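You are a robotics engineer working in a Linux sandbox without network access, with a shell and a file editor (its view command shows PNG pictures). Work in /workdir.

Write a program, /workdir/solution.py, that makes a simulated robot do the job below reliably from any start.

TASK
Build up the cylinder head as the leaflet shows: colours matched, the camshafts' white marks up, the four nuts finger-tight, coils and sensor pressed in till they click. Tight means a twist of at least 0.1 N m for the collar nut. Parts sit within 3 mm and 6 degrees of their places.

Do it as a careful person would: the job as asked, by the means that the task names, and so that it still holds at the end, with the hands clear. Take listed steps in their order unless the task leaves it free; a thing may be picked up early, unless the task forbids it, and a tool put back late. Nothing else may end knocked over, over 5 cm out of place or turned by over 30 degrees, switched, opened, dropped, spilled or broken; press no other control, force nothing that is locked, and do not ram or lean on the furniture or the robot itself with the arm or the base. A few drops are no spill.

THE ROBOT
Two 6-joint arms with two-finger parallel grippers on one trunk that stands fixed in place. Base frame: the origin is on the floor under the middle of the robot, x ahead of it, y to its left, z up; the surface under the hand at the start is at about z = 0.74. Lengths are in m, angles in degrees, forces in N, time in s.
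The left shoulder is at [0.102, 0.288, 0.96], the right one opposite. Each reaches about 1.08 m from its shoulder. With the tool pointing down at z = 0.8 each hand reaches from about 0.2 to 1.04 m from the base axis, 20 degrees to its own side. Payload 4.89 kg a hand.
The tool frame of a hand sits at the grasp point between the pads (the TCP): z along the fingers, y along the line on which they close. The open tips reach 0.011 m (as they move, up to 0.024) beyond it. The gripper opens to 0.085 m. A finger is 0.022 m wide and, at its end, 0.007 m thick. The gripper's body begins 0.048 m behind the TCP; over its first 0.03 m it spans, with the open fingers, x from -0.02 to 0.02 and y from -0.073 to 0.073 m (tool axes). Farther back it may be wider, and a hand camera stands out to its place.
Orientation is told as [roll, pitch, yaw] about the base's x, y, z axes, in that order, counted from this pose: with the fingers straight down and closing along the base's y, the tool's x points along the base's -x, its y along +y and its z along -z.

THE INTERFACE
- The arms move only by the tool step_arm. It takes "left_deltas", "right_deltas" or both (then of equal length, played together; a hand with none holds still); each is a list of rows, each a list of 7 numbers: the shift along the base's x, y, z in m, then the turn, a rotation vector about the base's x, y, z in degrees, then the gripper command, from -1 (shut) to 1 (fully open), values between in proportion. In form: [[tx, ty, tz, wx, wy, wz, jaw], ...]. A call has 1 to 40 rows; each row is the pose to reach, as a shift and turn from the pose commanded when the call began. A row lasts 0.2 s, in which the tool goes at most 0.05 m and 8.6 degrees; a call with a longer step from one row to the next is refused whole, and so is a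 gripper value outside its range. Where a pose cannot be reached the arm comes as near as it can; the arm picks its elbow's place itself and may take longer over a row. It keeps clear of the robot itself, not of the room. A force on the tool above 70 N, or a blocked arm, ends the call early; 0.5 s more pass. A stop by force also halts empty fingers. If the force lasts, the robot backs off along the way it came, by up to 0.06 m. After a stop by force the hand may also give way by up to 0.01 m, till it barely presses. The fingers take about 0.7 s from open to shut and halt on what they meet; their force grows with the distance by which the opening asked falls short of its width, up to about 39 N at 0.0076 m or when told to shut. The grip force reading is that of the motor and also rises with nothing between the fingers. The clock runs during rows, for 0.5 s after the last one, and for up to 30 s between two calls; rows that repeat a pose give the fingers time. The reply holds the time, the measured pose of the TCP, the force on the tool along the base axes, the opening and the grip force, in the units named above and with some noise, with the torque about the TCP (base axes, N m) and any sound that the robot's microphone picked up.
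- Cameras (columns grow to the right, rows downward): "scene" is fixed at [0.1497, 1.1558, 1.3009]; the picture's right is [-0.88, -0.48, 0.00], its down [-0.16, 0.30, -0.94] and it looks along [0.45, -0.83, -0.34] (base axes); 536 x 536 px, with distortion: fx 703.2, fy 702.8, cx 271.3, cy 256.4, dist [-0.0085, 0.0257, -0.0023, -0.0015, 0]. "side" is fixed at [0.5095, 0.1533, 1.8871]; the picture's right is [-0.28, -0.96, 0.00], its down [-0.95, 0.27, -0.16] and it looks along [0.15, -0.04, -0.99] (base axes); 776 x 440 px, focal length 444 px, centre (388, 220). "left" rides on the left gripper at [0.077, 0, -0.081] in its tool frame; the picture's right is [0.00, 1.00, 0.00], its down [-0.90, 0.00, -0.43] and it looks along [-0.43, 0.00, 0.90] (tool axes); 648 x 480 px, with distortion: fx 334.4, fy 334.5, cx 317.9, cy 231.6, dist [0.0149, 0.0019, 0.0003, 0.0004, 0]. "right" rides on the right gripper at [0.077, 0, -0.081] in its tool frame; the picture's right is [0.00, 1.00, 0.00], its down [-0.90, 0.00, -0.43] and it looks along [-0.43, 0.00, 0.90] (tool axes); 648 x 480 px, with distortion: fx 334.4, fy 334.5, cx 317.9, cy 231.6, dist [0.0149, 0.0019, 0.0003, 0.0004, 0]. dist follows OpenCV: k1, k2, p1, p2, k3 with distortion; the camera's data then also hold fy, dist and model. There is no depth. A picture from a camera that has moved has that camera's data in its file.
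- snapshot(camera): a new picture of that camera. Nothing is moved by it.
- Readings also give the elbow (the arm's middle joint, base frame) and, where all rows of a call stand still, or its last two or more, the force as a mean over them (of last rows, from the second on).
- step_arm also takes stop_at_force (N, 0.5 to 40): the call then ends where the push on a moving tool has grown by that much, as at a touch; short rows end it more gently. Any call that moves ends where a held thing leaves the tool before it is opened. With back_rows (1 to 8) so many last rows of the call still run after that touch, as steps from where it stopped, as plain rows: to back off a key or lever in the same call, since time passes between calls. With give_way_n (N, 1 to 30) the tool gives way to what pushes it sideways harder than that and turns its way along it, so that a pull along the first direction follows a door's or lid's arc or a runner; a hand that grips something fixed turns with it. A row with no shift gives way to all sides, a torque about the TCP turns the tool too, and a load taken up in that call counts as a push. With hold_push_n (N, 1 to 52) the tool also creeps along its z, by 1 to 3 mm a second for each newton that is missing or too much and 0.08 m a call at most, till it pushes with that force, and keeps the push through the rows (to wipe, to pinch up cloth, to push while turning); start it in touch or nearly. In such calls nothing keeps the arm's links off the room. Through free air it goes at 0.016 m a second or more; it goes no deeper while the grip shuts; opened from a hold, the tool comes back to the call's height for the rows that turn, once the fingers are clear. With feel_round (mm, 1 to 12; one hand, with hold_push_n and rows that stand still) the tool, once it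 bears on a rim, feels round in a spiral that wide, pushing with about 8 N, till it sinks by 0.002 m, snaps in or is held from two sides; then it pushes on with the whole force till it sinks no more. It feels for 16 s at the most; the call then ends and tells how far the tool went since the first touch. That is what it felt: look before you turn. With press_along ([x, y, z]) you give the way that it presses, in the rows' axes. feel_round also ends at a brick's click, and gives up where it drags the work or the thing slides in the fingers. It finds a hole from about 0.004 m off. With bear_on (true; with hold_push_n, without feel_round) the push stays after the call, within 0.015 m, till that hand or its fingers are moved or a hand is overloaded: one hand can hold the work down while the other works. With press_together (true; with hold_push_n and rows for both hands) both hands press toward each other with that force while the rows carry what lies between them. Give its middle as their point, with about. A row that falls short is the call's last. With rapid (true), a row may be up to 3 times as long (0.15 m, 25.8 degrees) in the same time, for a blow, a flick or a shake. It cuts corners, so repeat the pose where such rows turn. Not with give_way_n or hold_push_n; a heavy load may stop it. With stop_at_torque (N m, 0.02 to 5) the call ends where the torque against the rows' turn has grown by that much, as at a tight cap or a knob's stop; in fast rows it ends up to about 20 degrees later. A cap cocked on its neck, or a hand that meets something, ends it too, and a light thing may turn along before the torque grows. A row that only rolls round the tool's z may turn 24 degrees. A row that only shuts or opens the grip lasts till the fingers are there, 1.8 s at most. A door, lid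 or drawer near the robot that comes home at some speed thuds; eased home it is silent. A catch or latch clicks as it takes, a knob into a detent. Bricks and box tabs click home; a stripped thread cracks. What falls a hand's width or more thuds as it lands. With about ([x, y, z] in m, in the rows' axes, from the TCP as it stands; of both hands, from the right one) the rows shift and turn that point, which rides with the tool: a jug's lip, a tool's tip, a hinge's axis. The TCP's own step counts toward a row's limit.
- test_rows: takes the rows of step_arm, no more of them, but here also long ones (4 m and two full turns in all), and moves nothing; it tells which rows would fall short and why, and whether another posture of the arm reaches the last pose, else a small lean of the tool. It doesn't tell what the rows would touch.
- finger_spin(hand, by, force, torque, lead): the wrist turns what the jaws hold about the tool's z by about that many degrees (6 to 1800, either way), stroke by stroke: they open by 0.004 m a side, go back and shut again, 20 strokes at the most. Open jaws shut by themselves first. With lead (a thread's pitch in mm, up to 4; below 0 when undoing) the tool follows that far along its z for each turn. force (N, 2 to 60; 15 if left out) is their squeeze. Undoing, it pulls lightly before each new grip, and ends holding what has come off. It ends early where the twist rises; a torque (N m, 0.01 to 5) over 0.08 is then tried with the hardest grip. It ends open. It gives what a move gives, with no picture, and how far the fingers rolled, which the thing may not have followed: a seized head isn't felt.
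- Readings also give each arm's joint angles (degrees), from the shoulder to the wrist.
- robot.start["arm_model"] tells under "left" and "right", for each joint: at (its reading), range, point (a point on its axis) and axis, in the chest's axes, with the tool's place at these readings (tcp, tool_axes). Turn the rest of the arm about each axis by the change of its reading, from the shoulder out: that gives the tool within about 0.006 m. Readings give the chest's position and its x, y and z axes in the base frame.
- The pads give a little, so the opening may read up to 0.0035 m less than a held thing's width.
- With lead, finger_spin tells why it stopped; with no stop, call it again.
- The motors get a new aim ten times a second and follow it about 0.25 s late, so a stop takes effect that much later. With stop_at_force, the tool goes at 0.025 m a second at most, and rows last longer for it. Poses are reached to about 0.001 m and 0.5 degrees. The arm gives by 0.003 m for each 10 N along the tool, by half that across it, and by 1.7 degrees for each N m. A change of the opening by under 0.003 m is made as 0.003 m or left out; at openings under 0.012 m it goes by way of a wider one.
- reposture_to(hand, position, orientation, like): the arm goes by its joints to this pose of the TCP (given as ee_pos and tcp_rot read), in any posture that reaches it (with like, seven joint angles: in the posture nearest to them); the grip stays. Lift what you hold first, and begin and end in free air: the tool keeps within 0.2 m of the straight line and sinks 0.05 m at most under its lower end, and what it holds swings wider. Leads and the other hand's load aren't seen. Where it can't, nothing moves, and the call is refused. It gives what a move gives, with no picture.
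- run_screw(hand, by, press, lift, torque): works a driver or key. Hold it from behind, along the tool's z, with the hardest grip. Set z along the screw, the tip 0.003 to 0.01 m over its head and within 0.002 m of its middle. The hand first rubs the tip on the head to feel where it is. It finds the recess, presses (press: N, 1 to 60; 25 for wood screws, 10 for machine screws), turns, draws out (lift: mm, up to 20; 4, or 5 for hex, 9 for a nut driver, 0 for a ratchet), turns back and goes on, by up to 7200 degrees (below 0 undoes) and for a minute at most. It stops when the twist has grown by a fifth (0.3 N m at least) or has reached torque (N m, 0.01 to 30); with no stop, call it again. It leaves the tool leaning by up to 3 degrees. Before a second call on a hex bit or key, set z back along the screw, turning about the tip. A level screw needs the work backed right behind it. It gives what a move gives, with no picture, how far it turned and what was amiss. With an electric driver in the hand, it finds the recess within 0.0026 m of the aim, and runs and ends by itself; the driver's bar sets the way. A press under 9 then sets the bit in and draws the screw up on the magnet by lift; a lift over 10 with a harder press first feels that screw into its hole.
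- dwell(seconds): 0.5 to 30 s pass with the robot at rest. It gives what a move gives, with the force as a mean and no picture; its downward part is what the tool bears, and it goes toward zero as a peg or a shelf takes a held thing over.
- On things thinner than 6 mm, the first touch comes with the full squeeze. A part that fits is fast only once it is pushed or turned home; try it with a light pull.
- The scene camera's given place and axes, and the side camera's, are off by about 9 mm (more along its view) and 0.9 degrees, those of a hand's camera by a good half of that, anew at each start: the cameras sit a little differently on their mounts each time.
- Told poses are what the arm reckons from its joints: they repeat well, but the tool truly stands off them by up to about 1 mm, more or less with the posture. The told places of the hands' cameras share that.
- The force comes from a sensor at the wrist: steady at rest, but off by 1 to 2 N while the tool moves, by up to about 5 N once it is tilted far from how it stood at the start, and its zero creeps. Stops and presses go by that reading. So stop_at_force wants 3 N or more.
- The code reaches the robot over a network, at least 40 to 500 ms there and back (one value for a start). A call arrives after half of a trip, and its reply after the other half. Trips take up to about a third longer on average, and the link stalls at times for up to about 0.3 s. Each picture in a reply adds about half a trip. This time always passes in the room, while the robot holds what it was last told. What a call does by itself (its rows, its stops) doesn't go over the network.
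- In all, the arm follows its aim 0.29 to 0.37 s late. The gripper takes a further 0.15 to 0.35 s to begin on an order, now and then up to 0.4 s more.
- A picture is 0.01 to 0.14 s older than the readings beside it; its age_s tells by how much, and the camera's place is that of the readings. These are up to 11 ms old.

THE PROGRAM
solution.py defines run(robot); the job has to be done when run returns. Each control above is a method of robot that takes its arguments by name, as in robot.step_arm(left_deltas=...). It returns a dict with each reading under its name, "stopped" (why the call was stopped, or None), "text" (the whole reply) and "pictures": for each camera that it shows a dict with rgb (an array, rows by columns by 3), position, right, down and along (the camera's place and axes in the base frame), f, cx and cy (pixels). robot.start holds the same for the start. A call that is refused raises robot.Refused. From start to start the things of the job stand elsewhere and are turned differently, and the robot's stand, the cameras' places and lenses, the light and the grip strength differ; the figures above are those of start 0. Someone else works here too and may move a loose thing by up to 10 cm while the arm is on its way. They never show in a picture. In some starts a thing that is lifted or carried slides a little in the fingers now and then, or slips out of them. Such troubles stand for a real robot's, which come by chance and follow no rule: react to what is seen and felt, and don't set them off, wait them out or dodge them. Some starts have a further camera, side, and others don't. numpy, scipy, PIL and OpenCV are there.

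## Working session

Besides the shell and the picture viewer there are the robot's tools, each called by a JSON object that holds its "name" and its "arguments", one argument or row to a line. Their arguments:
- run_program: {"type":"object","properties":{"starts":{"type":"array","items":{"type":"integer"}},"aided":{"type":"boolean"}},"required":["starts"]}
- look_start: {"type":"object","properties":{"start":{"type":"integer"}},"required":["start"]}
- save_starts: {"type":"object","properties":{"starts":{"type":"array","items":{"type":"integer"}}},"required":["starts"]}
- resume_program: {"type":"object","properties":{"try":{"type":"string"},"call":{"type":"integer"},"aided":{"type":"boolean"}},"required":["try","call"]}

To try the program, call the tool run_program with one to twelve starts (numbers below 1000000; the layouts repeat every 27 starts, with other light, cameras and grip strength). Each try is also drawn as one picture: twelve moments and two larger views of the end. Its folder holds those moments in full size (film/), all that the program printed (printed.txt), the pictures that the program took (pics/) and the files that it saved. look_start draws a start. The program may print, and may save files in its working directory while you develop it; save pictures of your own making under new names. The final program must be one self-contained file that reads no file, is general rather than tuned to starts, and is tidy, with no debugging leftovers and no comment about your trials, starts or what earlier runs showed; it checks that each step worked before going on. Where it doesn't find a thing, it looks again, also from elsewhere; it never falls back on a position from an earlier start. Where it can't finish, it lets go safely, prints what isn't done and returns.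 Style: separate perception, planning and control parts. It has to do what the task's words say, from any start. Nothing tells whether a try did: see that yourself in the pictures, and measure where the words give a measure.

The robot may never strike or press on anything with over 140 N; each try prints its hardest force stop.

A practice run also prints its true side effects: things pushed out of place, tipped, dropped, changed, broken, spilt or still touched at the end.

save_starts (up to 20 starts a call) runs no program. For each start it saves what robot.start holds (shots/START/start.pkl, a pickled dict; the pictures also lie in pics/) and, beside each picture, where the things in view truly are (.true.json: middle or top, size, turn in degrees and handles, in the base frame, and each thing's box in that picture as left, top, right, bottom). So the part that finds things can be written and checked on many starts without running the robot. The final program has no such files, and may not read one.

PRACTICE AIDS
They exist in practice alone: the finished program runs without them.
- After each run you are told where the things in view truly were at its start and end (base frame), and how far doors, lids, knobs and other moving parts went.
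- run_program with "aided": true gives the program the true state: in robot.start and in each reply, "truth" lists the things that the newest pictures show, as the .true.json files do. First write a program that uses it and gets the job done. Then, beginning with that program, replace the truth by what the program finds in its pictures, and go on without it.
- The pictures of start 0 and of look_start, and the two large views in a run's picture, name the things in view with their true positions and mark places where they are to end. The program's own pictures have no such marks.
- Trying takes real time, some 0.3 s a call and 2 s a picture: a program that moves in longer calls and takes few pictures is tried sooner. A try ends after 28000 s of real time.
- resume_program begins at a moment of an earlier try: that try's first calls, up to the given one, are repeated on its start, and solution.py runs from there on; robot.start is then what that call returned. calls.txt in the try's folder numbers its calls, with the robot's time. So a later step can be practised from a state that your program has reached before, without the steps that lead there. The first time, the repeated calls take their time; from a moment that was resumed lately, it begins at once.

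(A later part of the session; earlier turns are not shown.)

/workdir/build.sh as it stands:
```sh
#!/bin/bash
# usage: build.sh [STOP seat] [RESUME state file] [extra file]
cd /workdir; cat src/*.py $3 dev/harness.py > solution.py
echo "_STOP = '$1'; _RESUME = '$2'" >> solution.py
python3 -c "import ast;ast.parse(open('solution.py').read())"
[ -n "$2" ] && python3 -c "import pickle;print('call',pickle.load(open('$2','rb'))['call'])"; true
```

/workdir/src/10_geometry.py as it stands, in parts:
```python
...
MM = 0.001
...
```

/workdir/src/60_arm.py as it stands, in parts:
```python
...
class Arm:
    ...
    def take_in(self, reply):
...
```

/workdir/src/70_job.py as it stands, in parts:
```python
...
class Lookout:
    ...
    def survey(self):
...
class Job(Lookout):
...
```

```bash
cd /workdir; sed -n '/found/,$p' runs/007_start0/log.txt | cut -c1-260 | head -90
```

```text
[ 43   94.2] found all head [765.01  25.66 806.13] [array([0.7 , 0.07, 0.74]), array([-0.7 , -0.07, -0.74])]
[ 43   94.2] #### STATE before blue tappet 1 call 43 real 56
[ 44  105.1]     .  l 17  [ 419.9  449.6 1160.9] [-0.6  0.  20. ] F [0.4 0.1 0.1] T [ 0.    0.08 -0.03] w 85.3 0.1 
[ 45  109.3]     .  r 17  [663.9 -55.7 845.4] [-6.2 12.7 19.1] F [-0.1  0.3  0.9] T [ 0.   -0.05  0.01] w 85.3 0.0 
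[ 46  109.3]     . look right 18
[ 46  109.3] inspected blue tappet [635.12 -76.67 740.39] moved [-0.07  0.58 -0.  ] [ 0. -0.  1.]
[ 46  109.3] == blue tappet 1 right cost 0.8 final True lean 0
[ 47  111.2]     .  r 5  [634.4 -77.3 810. ] [ 0.  -0.1 20.3] F [0.1 0.5 0.3] T [-0.04  0.02  0.01] w 43.9 0.0 
[ 48  111.2]     . look right 19
[ 48  111.2] last look [ 0.06  0.09 -0.39]
[ 49  113.7]     .  r 6 {'stop_at_force': 5} [634.4 -76.5 779.7] [ 0.1 -0.6 20.3] F [0.1 0.6 0.2] T [-0.08  0.02 -0.01] w 43.9 0.2 
[ 50  114.8]     .  r 2  [633.3 -77.  779.4] [-0.4 -0.6 20.9] F [-0.3  0.4  0.3] T [-0.05 -0.05 -0.01] w 43.9 0.0 
[ 51  115.9]     .  r 2  [634.4 -76.4 779.3] [ 0.  -0.1 20.3] F [0.  0.5 0.7] T [-0.06  0.    0.01] w 43.9 0.2 
[ 52  117.0]     .  r 2  [634.4 -76.5 779.4] [ 0.1 -0.6 20.3] F [-0.5  0.5 -0.1] T [-0.06 -0.08  0.  ] w 43.9 0.1 
[ 53  118.5]     .  r 1  [634.5 -76.6 779.4] [-0.2 -0.6 20.3] F [0.  0.  0.2] T [0.01 0.01 0.  ] w 28.1 39.1 
[ 54  120.0]     .  r 4  [634.1 -76.6 815. ] [-0.2 -0.6 20.3] F [-0.1  0.6 -0.1] T [-0.07 -0.02 -0.01] w 28.1 38.6 
[ 55  124.6]     .  r 19  [799.7  87.1 853. ] [-0.1 -0.2 90.2] F [-0.1  0.5 -0.1] T [-0.06 -0.01  0.01] w 28.1 39.2 
[ 56  124.6]     . look right 20
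[ 56  124.6] in hand [ 0.07  0.1   0.07 -0.08  0.26  0.  ] q 0.75 48 doubt [0.39 0.09 0.49 0.33 0.81 0.4 ]
[ 56  124.6] head seen off by [-0.28 -0.38  0.02] [ 0.02 -0.04 -0.04]
[ 57  125.9]     .  r 2  [800.8  87.7 849.1] [-0.1 -0.2 90.2] F [-0.6  0.7 -0.2] T [-0.09 -0.08  0.01] w 28.1 38.5 
[ 58  127.0]     .  r 2  [799.8  87.3 849. ] [-0.1 -0.2 90.2] F [-0.2  0.8 -0.2] T [-0.09 -0.04  0.  ] w 28.1 39.2 
[ 59  128.1]     .  r 2  [800.   87.5 847.9] [-0.1 -0.2 90.2] F [ 0.   0.6 -0.1] T [-0.06  0.    0.  ] w 28.1 38.8 
[ 60  132.6]     .  r 17 {'stop_at_force': 3.5} [800.5  87.7 830.4] [-0.1 -0.2 90.2] F [-0.3  0.6  0.9] T [-0.05 -0.04  0.02] w 28.1 38.9 stopped in row 17 (right hand): the force on the tool changed by as much as was asked; the commanded pose now lies on the 
[ 60  132.6] lowered True [ 0.45  0.46 -0.34] [-0.3  0.6  0.9]
[ 61  133.8]     .  r 1  [800.5  87.7 830.4] [-0.1 -0.2 90.2] F [0.  0.3 0.1] T [-0.02  0.    0.01] w 33.5 0.0 
[ 62  135.6]     .  r 5  [799.7  87.4 875.7] [-0.1 -0.2 90.2] F [-0.1  0.4 -0.2] T [-0.04 -0.02 -0.02] w 33.5 0.0 
[ 63  135.6]     . look right 21
[ 63  135.6] seated [ 0.15 -0.28  0.02] 0.89 54
[ 63  135.6] #### STATE before blue tappet 2 call 63 real 79
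[ 64  139.8]     .  r 16  [603.9 148.1 845.9] [-10.6   8.9  39.1] F [-0.2  0.3  1.2] T [ 0.01 -0.02  0.01] w 85.0 0.0 
[ 65  139.8]     . look right 22
[ 65  139.8] inspected blue tappet [593.24 116.02 739.99] moved [-0.35  0.61 -0.01] [ 0. -0.  1.]
[ 65  139.8] == blue tappet 2 right cost 0.5 final True lean 0
[ 66  141.7]     .  r 5  [591.7 115.7 809.9] [-0.1 -0.3 36.4] F [0.2 0.9 0.4] T [-0.09  0.02  0.01] w 43.9 0.0 
[ 67  141.7]     . look right 23
[ 67  141.7] last look [ 0.01  0.07 -0.25]
[ 68  144.2]     .  r 7 {'stop_at_force': 5} [592.9 116.1 778.7] [-0.1 -0.2 28.1] F [-0.3  0.8  0.5] T [-0.09 -0.03  0.01] w 43.9 0.1 
[ 69  145.3]     .  r 2  [591.8 115.7 779.3] [-0.1 -0.2 28.1] F [-0.2  1.   0.4] T [-0.12 -0.04  0.01] w 43.9 0.1 
[ 70  146.4]     .  r 2  [593.1 116.  779.5] [ 0.4 -0.2 28.6] F [-0.1  0.5  0.1] T [-0.05 -0.02  0.  ] w 43.9 0.0 
[ 71  147.5]     .  r 2  [592.1 115.5 778.4] [-0.1 -0.2 28.1] F [-0.2  0.1  0.5] T [ 0.01 -0.04  0.  ] w 43.9 0.1 
[ 72  149.8]     .  r 1  [592.1 115.5 778.4] [-0.1 -0.2 28.1] F [-0.1  0.2  0.6] T [-0.01 -0.03  0.  ] w 27.7 38.3 
[ 73  151.3]     .  r 4  [592.  115.5 813.6] [-0.1 -0.2 28.1] F [-0.1  0.9 -0.4] T [-0.1  -0.01 -0.01] w 27.7 38.8 
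[ 74  155.7]     .  r 18  [800.4 -36.3 853.9] [-0.1  0.1 90.2] F [ 0.   0.8 -0.3] T [-0.08 -0.01  0.01] w 27.7 38.7 
[ 75  155.7]     . look right 24
[ 75  155.7] in hand [-0.91  0.03 -0.73 -0.1   0.26  0.  ] q 0.91 46 doubt [0.4  0.09 0.49 0.33 0.72 0.4 ]
[ 75  155.7] head seen off by [-0.19 -0.23  0.25] [-0.02 -0.04 -0.12]
[ 76  157.0]     .  r 2  [800.7 -37.3 848. ] [ 0.1 -0.4 90.2] F [ 0.   0.9 -0.1] T [-0.1   0.01  0.01] w 27.7 38.9 
[ 77  158.1]     .  r 2  [799.5 -37.9 847.6] [-0.3 -0.6 89.7] F [-0.1  0.7 -0.7] T [-0.07 -0.01  0.  ] w 27.7 38.8 
[ 78  159.2]     .  r 2  [800.3 -37.3 848.7] [-0.1  0.1 90.2] F [-0.4  0.7  0.1] T [-0.08 -0.06  0.01] w 27.7 39.0 
[ 79  163.3]     .  r 17 {'stop_at_force': 3.5} [800.3 -36.9 829.6] [-0.1  0.  90.2] F [-0.3  0.6  1.2] T [-0.06  0.04  0.  ] w 27.7 39.1 
[ 79  163.3] lowered False [ 0.18  0.74 -0.56] [-0.3  0.6  1.2]
[ 80  165.3]     .  r 1  [800.5 -37.  828.9] [ 0.   0.  90.3] F [-0.8  0.6  1.6] T [-0.06  0.    0.01] w 34.6 0.4 
[ 81  167.0]     .  r 5  [800.3 -37.2 874.4] [-0.1  0.  90.2] F [ 0.1  0.5 -0.1] T [-0.03  0.03 -0.02] w 34.6 0.0 
[ 82  167.0]     . look right 25
[ 82  167.0] seated [ 0.11 -0.49 -0.01] 0.8 54
[ 82  167.0] #### STATE before blue tappet 3 call 82 real 99
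[ 83  173.8]     .  r 29  [ 418.4 -450.3 1159.1] [  0.1   0.2 -19.8] F [-0.1  0.6  0. ] T [-0.05 -0.02  0.  ] w 34.6 0.0 
[ 84  177.3]     .  l 14  [711.9 311.6 851. ] [10.2  9.8  1. ] F [-0.2 -0.6  0.1] T [ 0.11 -0.01 -0.05] w 85.3 0.1 
[ 85  177.3]     . look left 26
[ 85  177.3] inspected blue tappet [681.   331.3  739.96] moved [-0.54  0.69 -0.02] [0. 0. 1.]
[ 85  177.3] == blue tappet 3 left cost 0.4 final True lean 0
[ 86  179.9]     .  l 5  [682.2 331.9 810.7] [0.2 0.  3.1] F [ 0.1  0.2 -0.3] T [ 0.    0.03 -0.01] w 44.3 0.0 
[ 87  179.9]     . look left 27
[ 87  179.9] last look [ 0.13  0.16 -0.23]
[ 88  182.4]     .  l 8 {'stop_at_force': 5} [681.6 331.3 781.2] [ 0.3 -0.4 15.5] F [ 0.3  0.2 -0.4] T [-0.01  0.04  0.03] w 44.3 0.0 
[ 89  183.5]     .  l 2  [681.3 331.5 780.2] [-0.2 -0.5 15.5] F [ 0.2  0.2 -0.4] T [-0.01  0.05  0.01] w 44.3 0.0 
[ 90  184.7]     .  l 2  [681.3 331.5 780.2] [-0.2 -0.5 15.5] F [-0.1  0.2 -0.4] T [-0.02  0.    0.03] w 44.3 0.1 
[ 91  185.8]     .  l 2  [681.6 331.4 781.4] [ 0.3 -0.4 16. ] F [ 0.1 -0.1  0. ] T [0.   0.05 0.02] w 44.3 0.0 
[ 92  187.9]     .  l 1  [681.6 331.5 781.3] [ 0.3 -0.4 16. ] F [0.  0.1 0. ] T [0.   0.03 0.01] w 27.7 38.9 
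[ 93  189.4]     .  l 4  [681.6 331.5 816.5] [ 0.3 -0.4 16. ] F [-0.1  0.2 -0.9] T [-0.02  0.02 -0.03] w 27.7 38.1 
[ 94  194.2]     .  l 20  [801.8  53.2 855.1] [  0.   -0.3 -60. ] F [-0.2 -0.1 -0.7] T [0.   0.02 0.  ] w 27.7 38.8 
[ 95  194.2]     . look left 28
[ 95  194.2] in hand [ 0.41  0.06  0.02 -0.01 -0.47 -0.  ] q 0.5 46 doubt [0.43 0.11 0.54 0.35 0.88 0.4 ]
[ 95  194.2] head seen off by [ 0.2  -0.15 -0.2 ] [-0.11 -0.19  0.07]
[ 96  195.5]     .  l 2  [801.7  53.5 849.8] [  0.    0.7 -60. ] F [ 0.2  0.2 -0.5] T [-0.03  0.05 -0.01] w 27.7 38.7 
[ 97  196.6]     .  l 2  [801.8  53.5 849.8] [  0.    0.6 -60. ] F [-0.1  0.3 -0.5] T [-0.05  0.01 -0.02] w 27.7 39.0 
[ 98  197.7]     .  l 2  [802.2  52.4 849.6] [ -0.1   0.1 -59.5] F [ 0.   0.4 -0.7] T [-0.05  0.02  0.  ] w 27.7 38.6 
[ 99  199.6]     .  l 17 {'stop_at_force': 3.5} [802.1  53.7 844.7] [ -0.1   0.3 -59.5] F [-0.5  1.3 -0.6] T [ 0.03  0.05 -0.01] w 27.7 38.8 stopped in row 7 (left hand): the force on the tool changed by as much as was asked; the commanded pose now lies on the
[ 99  199.6] lowered True [-0.02  0.55 12.75] [-0.5  1.3 -0.6]
[ 99  199.6] Traceback (most recent call last):
  File "solution.py", line 1920, in run
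    try: _run(r)
         ~~~~^^^
  File "solution.py", line 1859, in run
    job.fill(seat)
    ~~~~~~~~^^^^^^
  File "solution.py", line 1902, in _fill2
    return _fill(self, seat)
  File "solution.py", line 1846, in fill
```

```bash
cd /workdir && grep -o 'stopped in row 7.*' runs/007_start0/log.txt; cat > dev/x1.py <<'E'
def run(robot):
    job = Job(robot); job.survey(); arm = job.active
    import pickle
    rng = np.random.default_rng(0); out = []
    def go(rows, tag, **kw):
        before = arm.pose; rows = np.array(rows, float)
        arm.take_in(robot.step_arm(**{arm.side + '_deltas': np.c_[rows[:, :3] * MM, rows[:, 3:], np.ones(len(rows))].tolist()}, **kw))
        out.append((tag, rows, before, arm.pose, arm.reply[arm.side + '_joint angles']))
    go([[0]*6], 'still')
    for _ in range(8): go([[0, 0, 10, 0, 0, 0]], 'z'); go([[0, 0, -10, 0, 0, 0]], 'z')
    for _ in range(4): go([[10, 0, 0, 0, 0, 0]] * 3, 'x'); go([[-10, 0, 0, 0, 0, 0]] * 3, 'x')
    for d in (0.1, 0.2, 0.3, 0.5, 1.0):
        for _ in range(6): go([[d, 0, 0, 0, 0, 0]], 'small')
    for _ in range(4): go([[0, 0, 5, 0, 0, 0], [0, 0, 0, 0, 0, 0]], 'back')
    for _ in range(8): go([[0, 0, -1, 0, 0, 0], [0, 0, -2, 0, 0, 0]], 'guard', stop_at_force=5)
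    for d in (0.1, 0.3, 1.0):
        for _ in range(4): go([[0, 0, 0, d, 0, 0]], 'rot')
    pickle.dump(out, open('out.pkl', 'wb'))
E
./build.sh "" /workdir/runs/007_start0/state_bluetappet1.pkl dev/x1.py
```

```text
stopped in row 7 (left hand): the force on the tool changed by as much as was asked; the commanded pose now lies on the row's line, as far along as the tool got
call 43
```

{"name": "resume_program", "arguments": {
  "try": "007_start0",
  "call": 43
}}

```text
start 0: the program ran to its end; ended at 172 s after 79 calls; force stops 0; side effects: none; picture: runs/008_start0/film.png
truly, at the start (base frame, m): red-dot tappet middle [0.651, 0.185, 0.752], turned 75.0 degrees; red-dot tappet middle [0.661, 0.016, 0.752], turned 11.0 degrees; red-dot tappet middle [0.622, 0.405, 0.752], turned 56.0 degrees; red-dot tappet middle [0.704, 0.218, 0.752], turned -57.0 degrees; red-band camshaft middle [0.783, 0.305, 0.771], turned -89.0 degrees; blue-dot tappet middle [0.682, 0.331, 0.752], turned 171.0 degrees; blue-dot tappet middle [0.593, 0.116, 0.752], turned -51.0 degrees; blue-dot tappet middle [0.635, -0.077, 0.752], turned -2.0 degrees; blue-dot tappet middle [0.626, 0.353, 0.752], turned -116.0 degrees; blue-band camshaft middle [0.855, 0.306, 0.771], turned -89.0 degrees; bearing bridge middle [0.79, -0.2, 0.75], turned -98.0 degrees; bearing bridge middle [1.009, -0.29, 0.75], turned 139.0 degrees; collar nut middle [0.636, -0.193, 0.747], turned -139.0 degrees; collar nut middle [0.925, 0.041, 0.747], turned -25.0 degrees; collar nut middle [0.932, -0.07, 0.747], turned -103.0 degrees; collar nut middle [0.87, -0.365, 0.747], turned -38.0 degrees
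truly, at the end (base frame, m): red-dot tappet middle [0.651, 0.185, 0.752], turned 75.0 degrees; red-dot tappet middle [0.661, 0.016, 0.752], turned 11.0 degrees; red-dot tappet middle [0.622, 0.405, 0.752], turned 56.0 degrees; red-dot tappet middle [0.704, 0.218, 0.752], turned -57.0 degrees; red-band camshaft middle [0.783, 0.305, 0.771], turned -89.0 degrees; blue-dot tappet middle [0.682, 0.331, 0.752], turned 171.0 degrees; blue-dot tappet middle [0.593, 0.116, 0.752], turned -51.0 degrees; blue-dot tappet middle [0.635, -0.077, 0.752], turned -2.0 degrees; blue-dot tappet middle [0.626, 0.353, 0.752], turned -116.0 degrees; blue-band camshaft middle [0.855, 0.306, 0.771], turned -89.0 degrees; bearing bridge middle [0.79, -0.2, 0.75], turned -98.0 degrees; bearing bridge middle [1.009, -0.29, 0.75], turned 139.0 degrees; collar nut middle [0.636, -0.193, 0.747], turned -139.0 degrees; collar nut middle [0.925, 0.041, 0.747], turned -25.0 degrees; collar nut middle [0.932, -0.07, 0.747], turned -103.0 degrees; collar nut middle [0.87, -0.365, 0.747], turned -38.0 degrees
```

```bash
cd /workdir && ls -la . src dev runs && wc -l src/*.py && cat dev/x1.py && cat build.sh
```

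```text
.:
total 144
drwxr-xr-x  9 agent agent  4096 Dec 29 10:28 .
drwxr-xr-x 22 root  root   4096 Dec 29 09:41 ..
drwxr-xr-x  2 agent agent  4096 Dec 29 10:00 __pycache__
-rwxr-xr-x  1 agent agent   345 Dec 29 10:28 build.sh
drwxr-xr-x  2 agent agent  4096 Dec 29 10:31 dev
drwxr-xr-x  2 agent agent  4096 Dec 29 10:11 pics
drwxr-xr-x 20 agent agent  4096 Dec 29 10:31 runs
drwxr-xr-x 31 agent agent  4096 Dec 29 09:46 shots
-rw-r--r--  1 agent agent 97240 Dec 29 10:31 solution.py
drwxr-xr-x  2 agent agent  4096 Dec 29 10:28 src
drwxr-xr-x  3 agent agent  4096 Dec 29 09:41 start0
-rw-r--r--  1 agent agent  1092 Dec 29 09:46 summ.py

dev:
total 184
drwxr-xr-x 2 agent agent  4096 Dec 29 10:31 .
drwxr-xr-x 9 agent agent  4096 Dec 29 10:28 ..
-rw-r--r-- 1 agent agent  3403 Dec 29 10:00 boot.py
-rw-r--r-- 1 agent agent  5617 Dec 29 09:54 cal0.pkl
-rw-r--r-- 1 agent agent  5834 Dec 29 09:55 cal1.pkl
-rw-r--r-- 1 agent agent  6457 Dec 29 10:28 common.py
-rw-r--r-- 1 agent agent   892 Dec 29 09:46 e1.py
-rw-r--r-- 1 agent agent  2131 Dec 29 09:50 e2.py
-rw-r--r-- 1 agent agent  4423 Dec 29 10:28 harness.py
-rw-r--r-- 1 agent agent  1098 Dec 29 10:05 m_cam.py
-rw-r--r-- 1 agent agent   463 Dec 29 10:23 m_fing.py
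-rw-r--r-- 1 agent agent   334 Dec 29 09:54 m_head0.py
-rw-r--r-- 1 agent agent  3526 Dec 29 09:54 m_head1.py
-rw-r--r-- 1 agent agent  2601 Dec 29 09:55 m_head2.py
-rw-r--r-- 1 agent agent  1058 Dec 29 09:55 m_head3.py
-rw-r--r-- 1 agent agent  1058 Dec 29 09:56 m_parts0.py
-rw-r--r-- 1 agent agent  4016 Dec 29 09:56 m_parts1.py
-rw-r--r-- 1 agent agent  1788 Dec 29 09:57 m_parts2.py
-rw-r--r-- 1 agent agent  1236 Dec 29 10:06 t_col.py
-rw-r--r-- 1 agent agent  1027 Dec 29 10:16 t_find.py
-rw-r--r-- 1 agent agent   339 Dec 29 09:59 t_head.py
-rw-r--r-- 1 agent agent  1059 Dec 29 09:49 t_kin.py
-rw-r--r-- 1 agent agent   537 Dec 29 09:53 t_mount.py
-rw-r--r-- 1 agent agent   786 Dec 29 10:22 t_plan.py
-rw-r--r-- 1 agent agent   607 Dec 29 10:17 t_tint.py
-rw-r--r-- 1 agent agent   952 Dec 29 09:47 view.py
-rw-r--r-- 1 agent agent 55906 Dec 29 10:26 worlds.pkl
-rw-r--r-- 1 agent agent  1054 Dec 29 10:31 x1.py
-rw-r--r-- 1 agent agent  2223 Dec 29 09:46 xlib.py

runs:
total 80
drwxr-xr-x 20 agent agent 4096 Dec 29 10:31 .
drwxr-xr-x  9 agent agent 4096 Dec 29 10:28 ..
drwxr-xr-x  4 agent agent 4096 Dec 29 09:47 003_start0
drwxr-xr-x  4 agent agent 4096 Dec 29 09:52 004_start0
drwxr-xr-x  4 agent agent 4096 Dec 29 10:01 005_start0
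drwxr-xr-x  4 agent agent 4096 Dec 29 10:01 005_start10
drwxr-xr-x  4 agent agent 4096 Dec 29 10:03 006_start1
drwxr-xr-x  4 agent agent 4096 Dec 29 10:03 006_start13
drwxr-xr-x  4 agent agent 4096 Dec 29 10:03 006_start14
drwxr-xr-x  4 agent agent 4096 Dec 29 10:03 006_start15
drwxr-xr-x  4 agent agent 4096 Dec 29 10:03 006_start16
drwxr-xr-x  4 agent agent 4096 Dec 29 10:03 006_start17
drwxr-xr-x  4 agent agent 4096 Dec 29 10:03 006_start2
drwxr-xr-x  4 agent agent 4096 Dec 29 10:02 006_start25
drwxr-xr-x  4 agent agent 4096 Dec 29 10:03 006_start3
drwxr-xr-x  4 agent agent 4096 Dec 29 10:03 006_start4
drwxr-xr-x  4 agent agent 4096 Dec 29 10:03 006_start7
drwxr-xr-x  4 agent agent 4096 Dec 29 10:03 006_start8
drwxr-xr-x  4 agent agent 4096 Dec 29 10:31 007_start0
drwxr-xr-x  4 agent agent 4096 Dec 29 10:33 008_start0

src:
total 128
drwxr-xr-x 2 agent agent  4096 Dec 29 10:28 .
drwxr-xr-x 9 agent agent  4096 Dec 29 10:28 ..
-rw-r--r-- 1 agent agent  2620 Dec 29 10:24 10_geometry.py
-rw-r--r-- 1 agent agent  4466 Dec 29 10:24 15_solids.py
-rw-r--r-- 1 agent agent  3278 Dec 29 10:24 17_outlines.py
-rw-r--r-- 1 agent agent  3510 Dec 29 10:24 20_things.py
-rw-r--r-- 1 agent agent  7072 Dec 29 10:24 22_parts.py
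-rw-r--r-- 1 agent agent  8900 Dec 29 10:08 30_vision.py
-rw-r--r-- 1 agent agent  1652 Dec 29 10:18 32_tints.py
-rw-r--r-- 1 agent agent  3352 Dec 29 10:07 34_head.py
-rw-r--r-- 1 agent agent 10808 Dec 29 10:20 36_finding.py
-rw-r--r-- 1 agent agent  4192 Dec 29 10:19 38_scene.py
-rw-r--r-- 1 agent agent  3188 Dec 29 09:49 50_kinematics.py
-rw-r--r-- 1 agent agent  6943 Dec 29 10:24 52_collision.py
-rw-r--r-- 1 agent agent  2003 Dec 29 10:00 54_views.py
-rw-r--r-- 1 agent agent 11278 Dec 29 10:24 56_grasps.py
-rw-r--r-- 1 agent agent  4404 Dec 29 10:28 60_arm.py
-rw-r--r-- 1 agent agent 14026 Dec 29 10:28 70_job.py
   93 src/10_geometry.py
   99 src/15_solids.py
   79 src/17_outlines.py
   71 src/20_things.py
  120 src/22_parts.py
  169 src/30_vision.py
   37 src/32_tints.py
   70 src/34_head.py
  215 src/36_finding.py
   85 src/38_scene.py
   55 src/50_kinematics.py
  141 src/52_collision.py
   38 src/54_views.py
  219 src/56_grasps.py
   92 src/60_arm.py
  276 src/70_job.py
 1859 total
def run(robot):
    job = Job(robot); job.survey(); arm = job.active
    import pickle
    rng = np.random.default_rng(0); out = []
    def go(rows, tag, **kw):
        before = arm.pose; rows = np.array(rows, float)
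        arm.take_in(robot.step_arm(**{arm.side + '_deltas': np.c_[rows[:, :3] * MM, rows[:, 3:], np.ones(len(rows))].tolist()}, **kw))
        out.append((tag, rows, before, arm.pose, arm.reply[arm.side + '_joint angles']))
    go([[0]*6], 'still')
    for _ in range(8): go([[0, 0, 10, 0, 0, 0]], 'z'); go([[0, 0, -10, 0, 0, 0]], 'z')
    for _ in range(4): go([[10, 0, 0, 0, 0, 0]] * 3, 'x'); go([[-10, 0, 0, 0, 0, 0]] * 3, 'x')
    for d in (0.1, 0.2, 0.3, 0.5, 1.0):
        for _ in range(6): go([[d, 0, 0, 0, 0, 0]], 'small')
    for _ in range(4): go([[0, 0, 5, 0, 0, 0], [0, 0, 0, 0, 0, 0]], 'back')
    for _ in range(8): go([[0, 0, -1, 0, 0, 0], [0, 0, -2, 0, 0, 0]], 'guard', stop_at_force=5)
    for d in (0.1, 0.3, 1.0):
        for _ in range(4): go([[0, 0, 0, d, 0, 0]], 'rot')
    pickle.dump(out, open('out.pkl', 'wb'))
#!/bin/bash
# usage: build.sh [STOP seat] [RESUME state file] [extra file]
cd /workdir; cat src/*.py $3 dev/harness.py > solution.py
echo "_STOP = '$1'; _RESUME = '$2'" >> solution.py
python3 -c "import ast;ast.parse(open('solution.py').read())"
[ -n "$2" ] && python3 -c "import pickle;print('call',pickle.load(open('$2','rb'))['call'])"; true
```

```bash
cd /workdir && cat src/60_arm.py && cat src/70_job.py
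```

```text
# ======================================================================================
# CONTROL: one arm with its gripper and camera
# ======================================================================================

class Trouble(Exception):
    """A step did not work as planned."""


class Arm:
    def __init__(self, robot, side):
        self.robot, self.side = robot, side
        self.kinematics = Kinematics(robot.start, side)
        self.planner = Planner(self.kinematics)
        self.offset = np.zeros(3)
        self.take_in(robot.start)
        self.asked = self.opening
        self.mount = inverse(self.pose) @ camera_frame(robot.start["pictures"][side])
        self.gains = np.ones(3)
        self.load = ()

    def take_in(self, reply):
        def reading(name):
            return np.array(reply[f"{self.side}_{name}"], float)
        rotation = Rotation.from_euler("xyz", reading("tcp_rot"), degrees=True).as_matrix()
        self.pose = pose(reading("ee_pos") + self.offset, rotation @ TOOL_DOWN)
        self.force, self.torque = reading("force"), reading("ft_torque")
        self.opening = float(np.clip(reading("grip_width"), 0.0, FINGER_OPEN))
        self.reply = reply
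        return reply

    def follow(self, poses, opening=None, hold=0, **options):
        """Moves through the poses, one to a row. Gives the reason if the motion was stopped."""
        if opening is not None:
            self.asked = opening
        jaw = float(np.clip(2 * self.asked / FINGER_OPEN - 1, -1, 1))
        poses = np.concatenate([poses, np.repeat(poses[-1:], hold, axis=0)])
        while len(poses):
            turns = turn_vector(poses[:, :3, :3] @ self.pose[:3, :3].T)
            count = min(40, *np.flatnonzero(np.linalg.norm(turns, axis=1) > 165) + 1, len(poses))
            rows = np.column_stack([poses[:, :3, 3] - self.pose[:3, 3], turns, np.full(len(poses), jaw)])
            reply = self.take_in(self.robot.step_arm(**{f"{self.side}_deltas": rows[:count].tolist()}, **options))
            poses = poses[count:]
            if reply["stopped"]:
                return reply["stopped"]
            if len(poses) and not np.less(apart(self.pose, poses[0]), (0.049, 8.5)).all():
                return "the arm fell short"
        return None

    def slide(self, target, step=0.03, **options):
        return self.follow(glide(self.pose, target, step=step), **options)

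    def settle(self, target, within=0.25 * MM):
        """Takes out what is left of the distance to the target."""
        for _ in range(3):
            distance, angle = apart(self.pose, target)
            if (distance < within and angle < 0.25) or self.slide(target, hold=1):
                break

    def feel_down(self, depth, force, step):
        """Goes straight down by at most this depth, in steps. Tells whether something was met on the way."""
        drops = np.linspace(0, depth, int(np.ceil(depth / step)) + 1)[1:]
        return bool(self.follow(shifted(np.tile(self.pose, (len(drops), 1, 1)), -drops[:, None] * EZ), stop_at_force=force))

    def grip(self, opening):
        self.follow(self.pose[None], opening)

    def body(self):
        return hand_body(round(max(self.opening, self.asked), 3), self.load, 3 * MM)

    def solids(self):
        """The room that this arm takes up, for the other one to keep out of."""
        points = [self.kinematics.shoulder, *self.kinematics.solve(self.pose)[2], self.pose[:3, 3]]
        return [bar((a - 0.07 * unit(b - a)) / MM, (b + 0.07 * unit(b - a)) / MM, 100) for a, b in zip(points, points[1:])]

    def look(self):
        view = View(self.robot.snapshot(camera=self.side)["pictures"][self.side])
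        view.arm, view.told_tool, view.opening = self, shifted(self.pose, -self.offset), self.opening
        return self.corrected(view)

    def corrected(self, view):
        """A view of this arm's camera, given what is known by now of the camera and the arm."""
        tips, links, _ = hand_solids(view.opening)
        view.tool = shifted(view.told_tool, self.offset)
        view.frame, view.screens = view.tool @ self.mount, moved(tips + links, view.tool)
        view.balance(self.gains)
        return view

    def shift_by(self, offset):
        """Takes into account that the tool truly stands this far off its told place."""
        self.pose, self.offset = shifted(self.pose, offset - self.offset), offset


# ======================================================================================
# CONTROL: getting to know the bench
# ======================================================================================

BENCH_LEVEL = 0.74
HEAD_SEARCH = [(0.72, -0.05), (0.55, -0.42), (0.55, 0.42), (0.45, -0.1), (0.9, -0.35), (0.9, 0.35), (0.25, -0.6), (0.25, 0.6)]
CALIBRATION_VIEWS = [(-150, 15), (-90, 42), (-30, 20), (25, 45), (85, 15), (145, 35)]


class Lookout:
    """Moves the arms, one at a time, and keeps the scene up to date."""

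    def __init__(self, robot):
        self.robot = robot
        self.all_arms = [Arm(robot, side) for side in ("left", "right")]
        self.arms, self.active, self.scene = list(self.all_arms), None, None
        self.unknown = [box((-2000, 2000), (-2000, 2000), (0, BENCH_LEVEL / MM + 275))]

    def obstacles(self, arm, *without):
        others = [solid for other in self.all_arms if other is not arm for solid in other.solids()]
        return others + self.unknown + (self.scene.obstacles(*without) if self.scene else [])

    def travel(self, arm, target, *without, opening=None, hold=1):
        self.use(arm)
        if opening is not None and opening > arm.asked:
            arm.asked = opening
        way = arm.planner.way(arm.pose, target, arm.body(), self.obstacles(arm, *without))
        if way is None:
            raise Trouble("no free way")
        stopped = arm.follow(way, opening, hold)
        if stopped or apart(arm.pose, target)[0] > 4 * MM:
            raise Trouble(f"the {arm.side} arm did not get to its pose ({stopped})")

    def park(self, arm):
        out = np.sign(arm.kinematics.shoulder[1])
        self.active = arm
        self.travel(arm, pose(arm.kinematics.shoulder + [0.36, 0.03 * out, 0.2], turn(EZ, 20 * out) @ TOOL_DOWN), hold=0)
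        self.active = None

    def use(self, arm):
        if self.active not in (arm, None):
            self.park(self.active)
        self.active = arm

    def view_of(self, target, distances, arms=None, opening=None, **wishes):
        """A picture of the target by the arm that sees it best, or None if none can."""
        options = []
        for arm in arms or self.arms:
            found = best_view(arm, target, distances, self.unknown + (self.scene.obstacles() if self.scene else []), **wishes)
            if found:
                far = np.linalg.norm(target - arm.kinematics.shoulder)
                options.append((found[1] + 3 * far + 0.5 * (arm is not self.active), found[0], arm))
        if not options:
            return None
        _, T, arm = min(options, key=lambda option: option[0])
        self.travel(arm, T, opening=opening)
        return arm.look()

    def find_the_head(self):
        views = []
        for x, y in HEAD_SEARCH:
            views += filter(None, [self.view_of(np.array([x, y, BENCH_LEVEL]), (0.5, 0.46, 0.42), slant=5)])
            fit = views and find_head(views[-1], BENCH_LEVEL + DECK_HEIGHT * MM)
            if fit:
                self.scene = Scene(fit.pose)
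                return views
        raise Trouble("the cylinder head was not found")

    def scan(self, views, times, distances=(0.42, 0.46, 0.5)):
        """Adds views until they show each place in the zone this many times."""
        points = zone_points(self.scene.head, 30) + 0.01 * EZ
        local = place(inverse(self.scene.head), points) / MM
        points = points[(np.abs(local[:, 0]) < 500) & (local[:, 1] > -240) & (local[:, 1] < 370)]
        solids = self.scene.solids()
        points = points[np.min([solid.distance(points) for solid in solids], axis=0) > 8 * MM]
        if self.scene.bench is not None:
            points = points[[cv2.pointPolygonTest(self.scene.bench, tuple(point[:2]), True) > -0.02 for point in points]]
        distance, hopeless = np.linalg.norm(points[:, None] - points, axis=-1), np.zeros(len(points), bool)
        for _ in range(14):
            shown = sum(view.shows(points, solids, 20) & (angle_between(view.eye - points, EZ) < 42) for view in views)
            wanted = (shown < times) & ~hopeless
            gains = wanted * (np.exp(-(distance / 0.14) ** 2) @ wanted)
            if gains.max() < 3:
                break
            handy = np.linalg.norm(points - (self.active or self.arms[0]).pose[:3, 3], axis=1)
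            best = np.argmax(gains * np.exp(-handy / 0.4))
            hopeless |= distance[best] < 0.05
            views += filter(None, [self.view_of(points[best], distances, slant=5, avoid=[view.eye for view in views if times > 1])])
        return views

    def calibrate_cameras(self):
        """Finds each camera's true place on its hand, and the head's exact pose."""
        heads = {}
        for arm in sorted(self.all_arms, key=lambda arm: arm is not self.active):
            views, found = [], None
            for shift in (0, 25):
                for wrist, slant in CALIBRATION_VIEWS:
                    views += filter(None, [self.view_of(self.scene.head[:3, 3], (0.21, 0.25, 0.3), [arm], slant=slant, wrist=wrist + shift)])
                found = calibrate(views, arm.mount, self.scene.head)
                if found:
                    arm.mount, heads[arm] = found
                    arm.gains = white_balance([arm.corrected(view) for view in views], heads[arm])
                    break
        if not heads:
            raise Trouble("the cameras could not be calibrated")
        self.arms, poses = list(heads), np.array(list(heads.values()))
        self.scene.head = pose(poses[:, :3, 3].mean(0), Rotation.from_matrix(poses[:, :3, :3]).mean().as_matrix())
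        for arm in self.arms:
            arm.shift_by(self.scene.head[:3, 3] - heads[arm][:3, 3])

    def survey(self):
        for arm in self.all_arms:
            self.park(arm)
        views = self.scan(self.find_the_head(), 1)
        self.unknown = moved([box((-2000, 2000), (-2000, 2000), (-500, 55)), box((-2000, 2000), (190, 2000), (-500, 210))], self.scene.head)
        self.calibrate_cameras()
        views = [view.arm.corrected(view) for view in views if view.arm in self.arms]
        self.scene.search(views)
        for times in (2, 3):
            if any(self.scene.missing(kind) for kind in PARTS + [LEAFLET, BLOCK, CRADLE]):
                self.scene.search(self.scan(views, times))
        if not self.scene.missing(LEAFLET):
            self.unknown = []

    def look_for(self, kind, near):
        """Searches for a lost part, first round where it last was, then everywhere."""
        views = []
        for distances in ((0.3, 0.34, 0.38), (0.4, 0.44, 0.36)):
            views += filter(None, [self.view_of(near, distances, opening=FINGER_OPEN, avoid=[view.eye for view in views])])
            self.scene.search(views)
            if not self.scene.missing(kind):
                return
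        for times in (1, 2):
            self.scene.search(self.scan(views, times))
            if not self.scene.missing(kind):
                return
        raise Trouble(f"a {kind.name} can't be found")


# ======================================================================================
# CONTROL: the assembly
# ======================================================================================

class Job(Lookout):
    def __init__(self, robot):
        super().__init__(robot)
        self.held, self.hold = None, None

    def inspect(self, thing, move):
        """Looks at a part from close by, to take its pose anew."""
        arm, long = move.arm, thing.kind.radius > 0.07
        wrist = arm.kinematics.solve(move.take)[0][5]
        views = []
        for slant in (10, 35) if thing.kind in CAMSHAFTS.values() else (10,):
            views += filter(None, [self.view_of(thing.middle, (0.23, 0.27, 0.32) if long else (0.19, 0.23, 0.28, 0.33), [arm], FINGER_OPEN,
                                                slant=slant, wrist=wrist, avoid=[view.eye for view in views])])
        before = thing.pose  #dev
        if views and not self.scene.track(thing, views):
            self.lose(thing)
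        log('inspected', thing.kind.name, thing.pose[:3, 3] * 1000, 'moved', (thing.pose[:3, 3] - before[:3, 3]) * 1000, thing.pose[2, :3])  #dev
        return views

    def lose(self, thing):
        self.scene.things.remove(thing)
        self.look_for(thing.kind, thing.middle)
        raise Trouble(f"a {thing.kind.name} was not where it had been")

    def pick(self, thing, move, views):
        arm, relative = move.arm, inverse(thing.pose) @ move.take
        top = place(thing.pose, thing.kind.skin)[:, 2].max()
        rise = top + 0.022 - place(move.take, fingertip(move.width) * EZ)[2]
        self.travel(arm, arm.planner.drawn_in(shifted(move.take, rise * EZ), 4 * MM), opening=move.opening)
        before = thing.pose
        view = arm.look()
        if view.shows(thing.middle[None], self.scene.solids(thing))[0] and not self.scene.track(thing, [view]):
            self.lose(thing)
        if not self.scene.track(thing, views + [view]) or apart(before, thing.pose)[0] > 2.5 * MM:
            raise Trouble(f"a {thing.kind.name} has moved")
        take = thing.pose @ relative
        log('last look', (thing.pose[:3, 3] - before[:3, 3]) * 1000)  #dev
        way = glide(arm.pose, shifted(take, (rise - 0.018) * EZ), step=0.02)
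        if arm.follow(np.concatenate([way, glide(way[-1], take, step=0.005)]), stop_at_force=5):
            arm.slide(shifted(arm.pose, 0.03 * EZ))
            raise Trouble(f"the fingers met something at a {thing.kind.name}")
        arm.settle(take, 0.4 * MM)
        arm.grip(0.0)
        self.held, self.hold = thing, move.hold
        arm.load = tuple(moved(thing.kind.solids, inverse(self.hold)))
        self.check_grip(arm, move.width)
        arm.follow(arm.planner.drawn_in(glide(arm.pose, shifted(arm.pose, 0.035 * EZ), step=0.012), 2 * MM))
        self.check_grip(arm, move.width)

    def check_grip(self, arm, width):
        if not -4 * MM < arm.opening - width < 2 * MM:
            thing, self.held, arm.load = self.held, None, ()
            arm.grip(width + 8 * MM)
            arm.follow(arm.planner.drawn_in(glide(arm.pose, shifted(arm.pose, 0.04 * EZ)), 2 * MM))
            self.lose(thing)

    def let_go(self, arm, opening):
        self.held.pose = arm.pose @ inverse(self.hold)
        arm.grip(opening)
        self.held, arm.load = None, ()
        arm.follow(arm.planner.drawn_in(glide(arm.pose, shifted(arm.pose, 0.045 * EZ), step=0.015), 2 * MM))

    def hover(self, move, goal, rise):
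        """Carries the held part to this height above its goal and takes a new measure of how it is held."""
        arm = move.arm
        self.travel(arm, shifted(goal @ self.hold, rise * EZ), self.held)
        self.check_grip(arm, move.width)
        view = arm.look()
        hold, fit = held_pose(self.held.kind, self.hold, view, ())
        log('in hand', fit.x, 'q', round(fit.quality, 2), fit.count, 'doubt', fit.doubt)  #dev
        if fit.quality > 0.35:
            self.hold = hold
        return view

    def put_down(self, move):
        arm, thing = move.arm, self.held
        self.hover(move, move.goal, 0.02)
        arm.slide(shifted(move.goal @ self.hold, 0.006 * EZ))
        arm.feel_down(0.012, 3.5, 1.2 * MM)
        self.let_go(arm, move.width + HANDLING[thing.kind].release)

    def insert(self, move, seat):
        arm, thing, handling = move.arm, self.held, HANDLING[seat.kind]
        view = self.hover(move, move.goal, handling.entry + 0.008)
        head = self.scene.head_in(view, moved(thing.kind.solids, arm.pose @ inverse(self.hold)) + solids_of(t for t in self.scene.things if t is not thing))
        if head is None:
            log('head not seen')  #dev
            head = self.scene.head
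        log('head seen off by', (head[:3, 3] - self.scene.head[:3, 3]) * 1000, turn_vector(head[:3, :3] @ self.scene.head[:3, :3].T))  #dev
        spot = shifted(move.goal, place(head, seat.pose[:3, 3]) - move.goal[:3, 3])
        target = spot @ self.hold
        arm.settle(shifted(target, (handling.entry + 0.003) * EZ))
        met = arm.feel_down(handling.entry + 0.005, 3.5, 1.2 * MM)
        log('lowered', met, (arm.pose[:3, 3] - target[:3, 3]) * 1000, arm.force)  #dev
        if arm.pose[2, 3] - target[2, 3] > 3 * MM:
            raise SystemExit("stuck")
        self.let_go(arm, move.width + handling.release)
        thing.pose, thing.seat = self.scene.head @ inverse(head) @ spot, seat
        fit = refit(thing.kind, thing.pose, [arm.look()], self.scene.solids(thing))
        log('seated', (fit.pose[:3, 3] - thing.pose[:3, 3]) * 1000, round(fit.quality, 2), fit.count)  #dev

    def next_part(self, seat):
        """The loose part of the seat's kind that is best taken next, with its plan."""
        things = sorted(self.scene.loose(seat.kind), key=lambda thing: np.linalg.norm(thing.middle - self.scene.head[:3, 3]))
        for thing in things:
            plan = plan_move(self.scene, self.arms, thing, self.scene.head @ seat.pose)
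            if plan:
                return thing, plan[0]
        raise Trouble(f"no {seat.kind.name} can be taken")

    def fill(self, seat):
        for _ in range(8):
            try:
                thing, move = self.next_part(seat)
                views = self.inspect(thing, move)
                move, final = plan_move(self.scene, self.arms, thing, self.scene.head @ seat.pose)
                log('==', seat.name, move.arm.side, 'cost', round(move.cost, 1), 'final', final, 'lean', round(angle_between(move.take[:3, 2], -EZ)))  #dev
                self.pick(thing, move, views)
                if final:
                    return self.insert(move, seat)
                self.put_down(move)
            except Trouble as trouble:
                log('TROUBLE', trouble)  #dev
                if self.held:
                    raise
        raise Trouble(f"the {seat.name} could not be fitted")


def run(robot):
    job = Job(robot)
    job.survey()
    for seat in assembly_steps():
        job.fill(seat)
```

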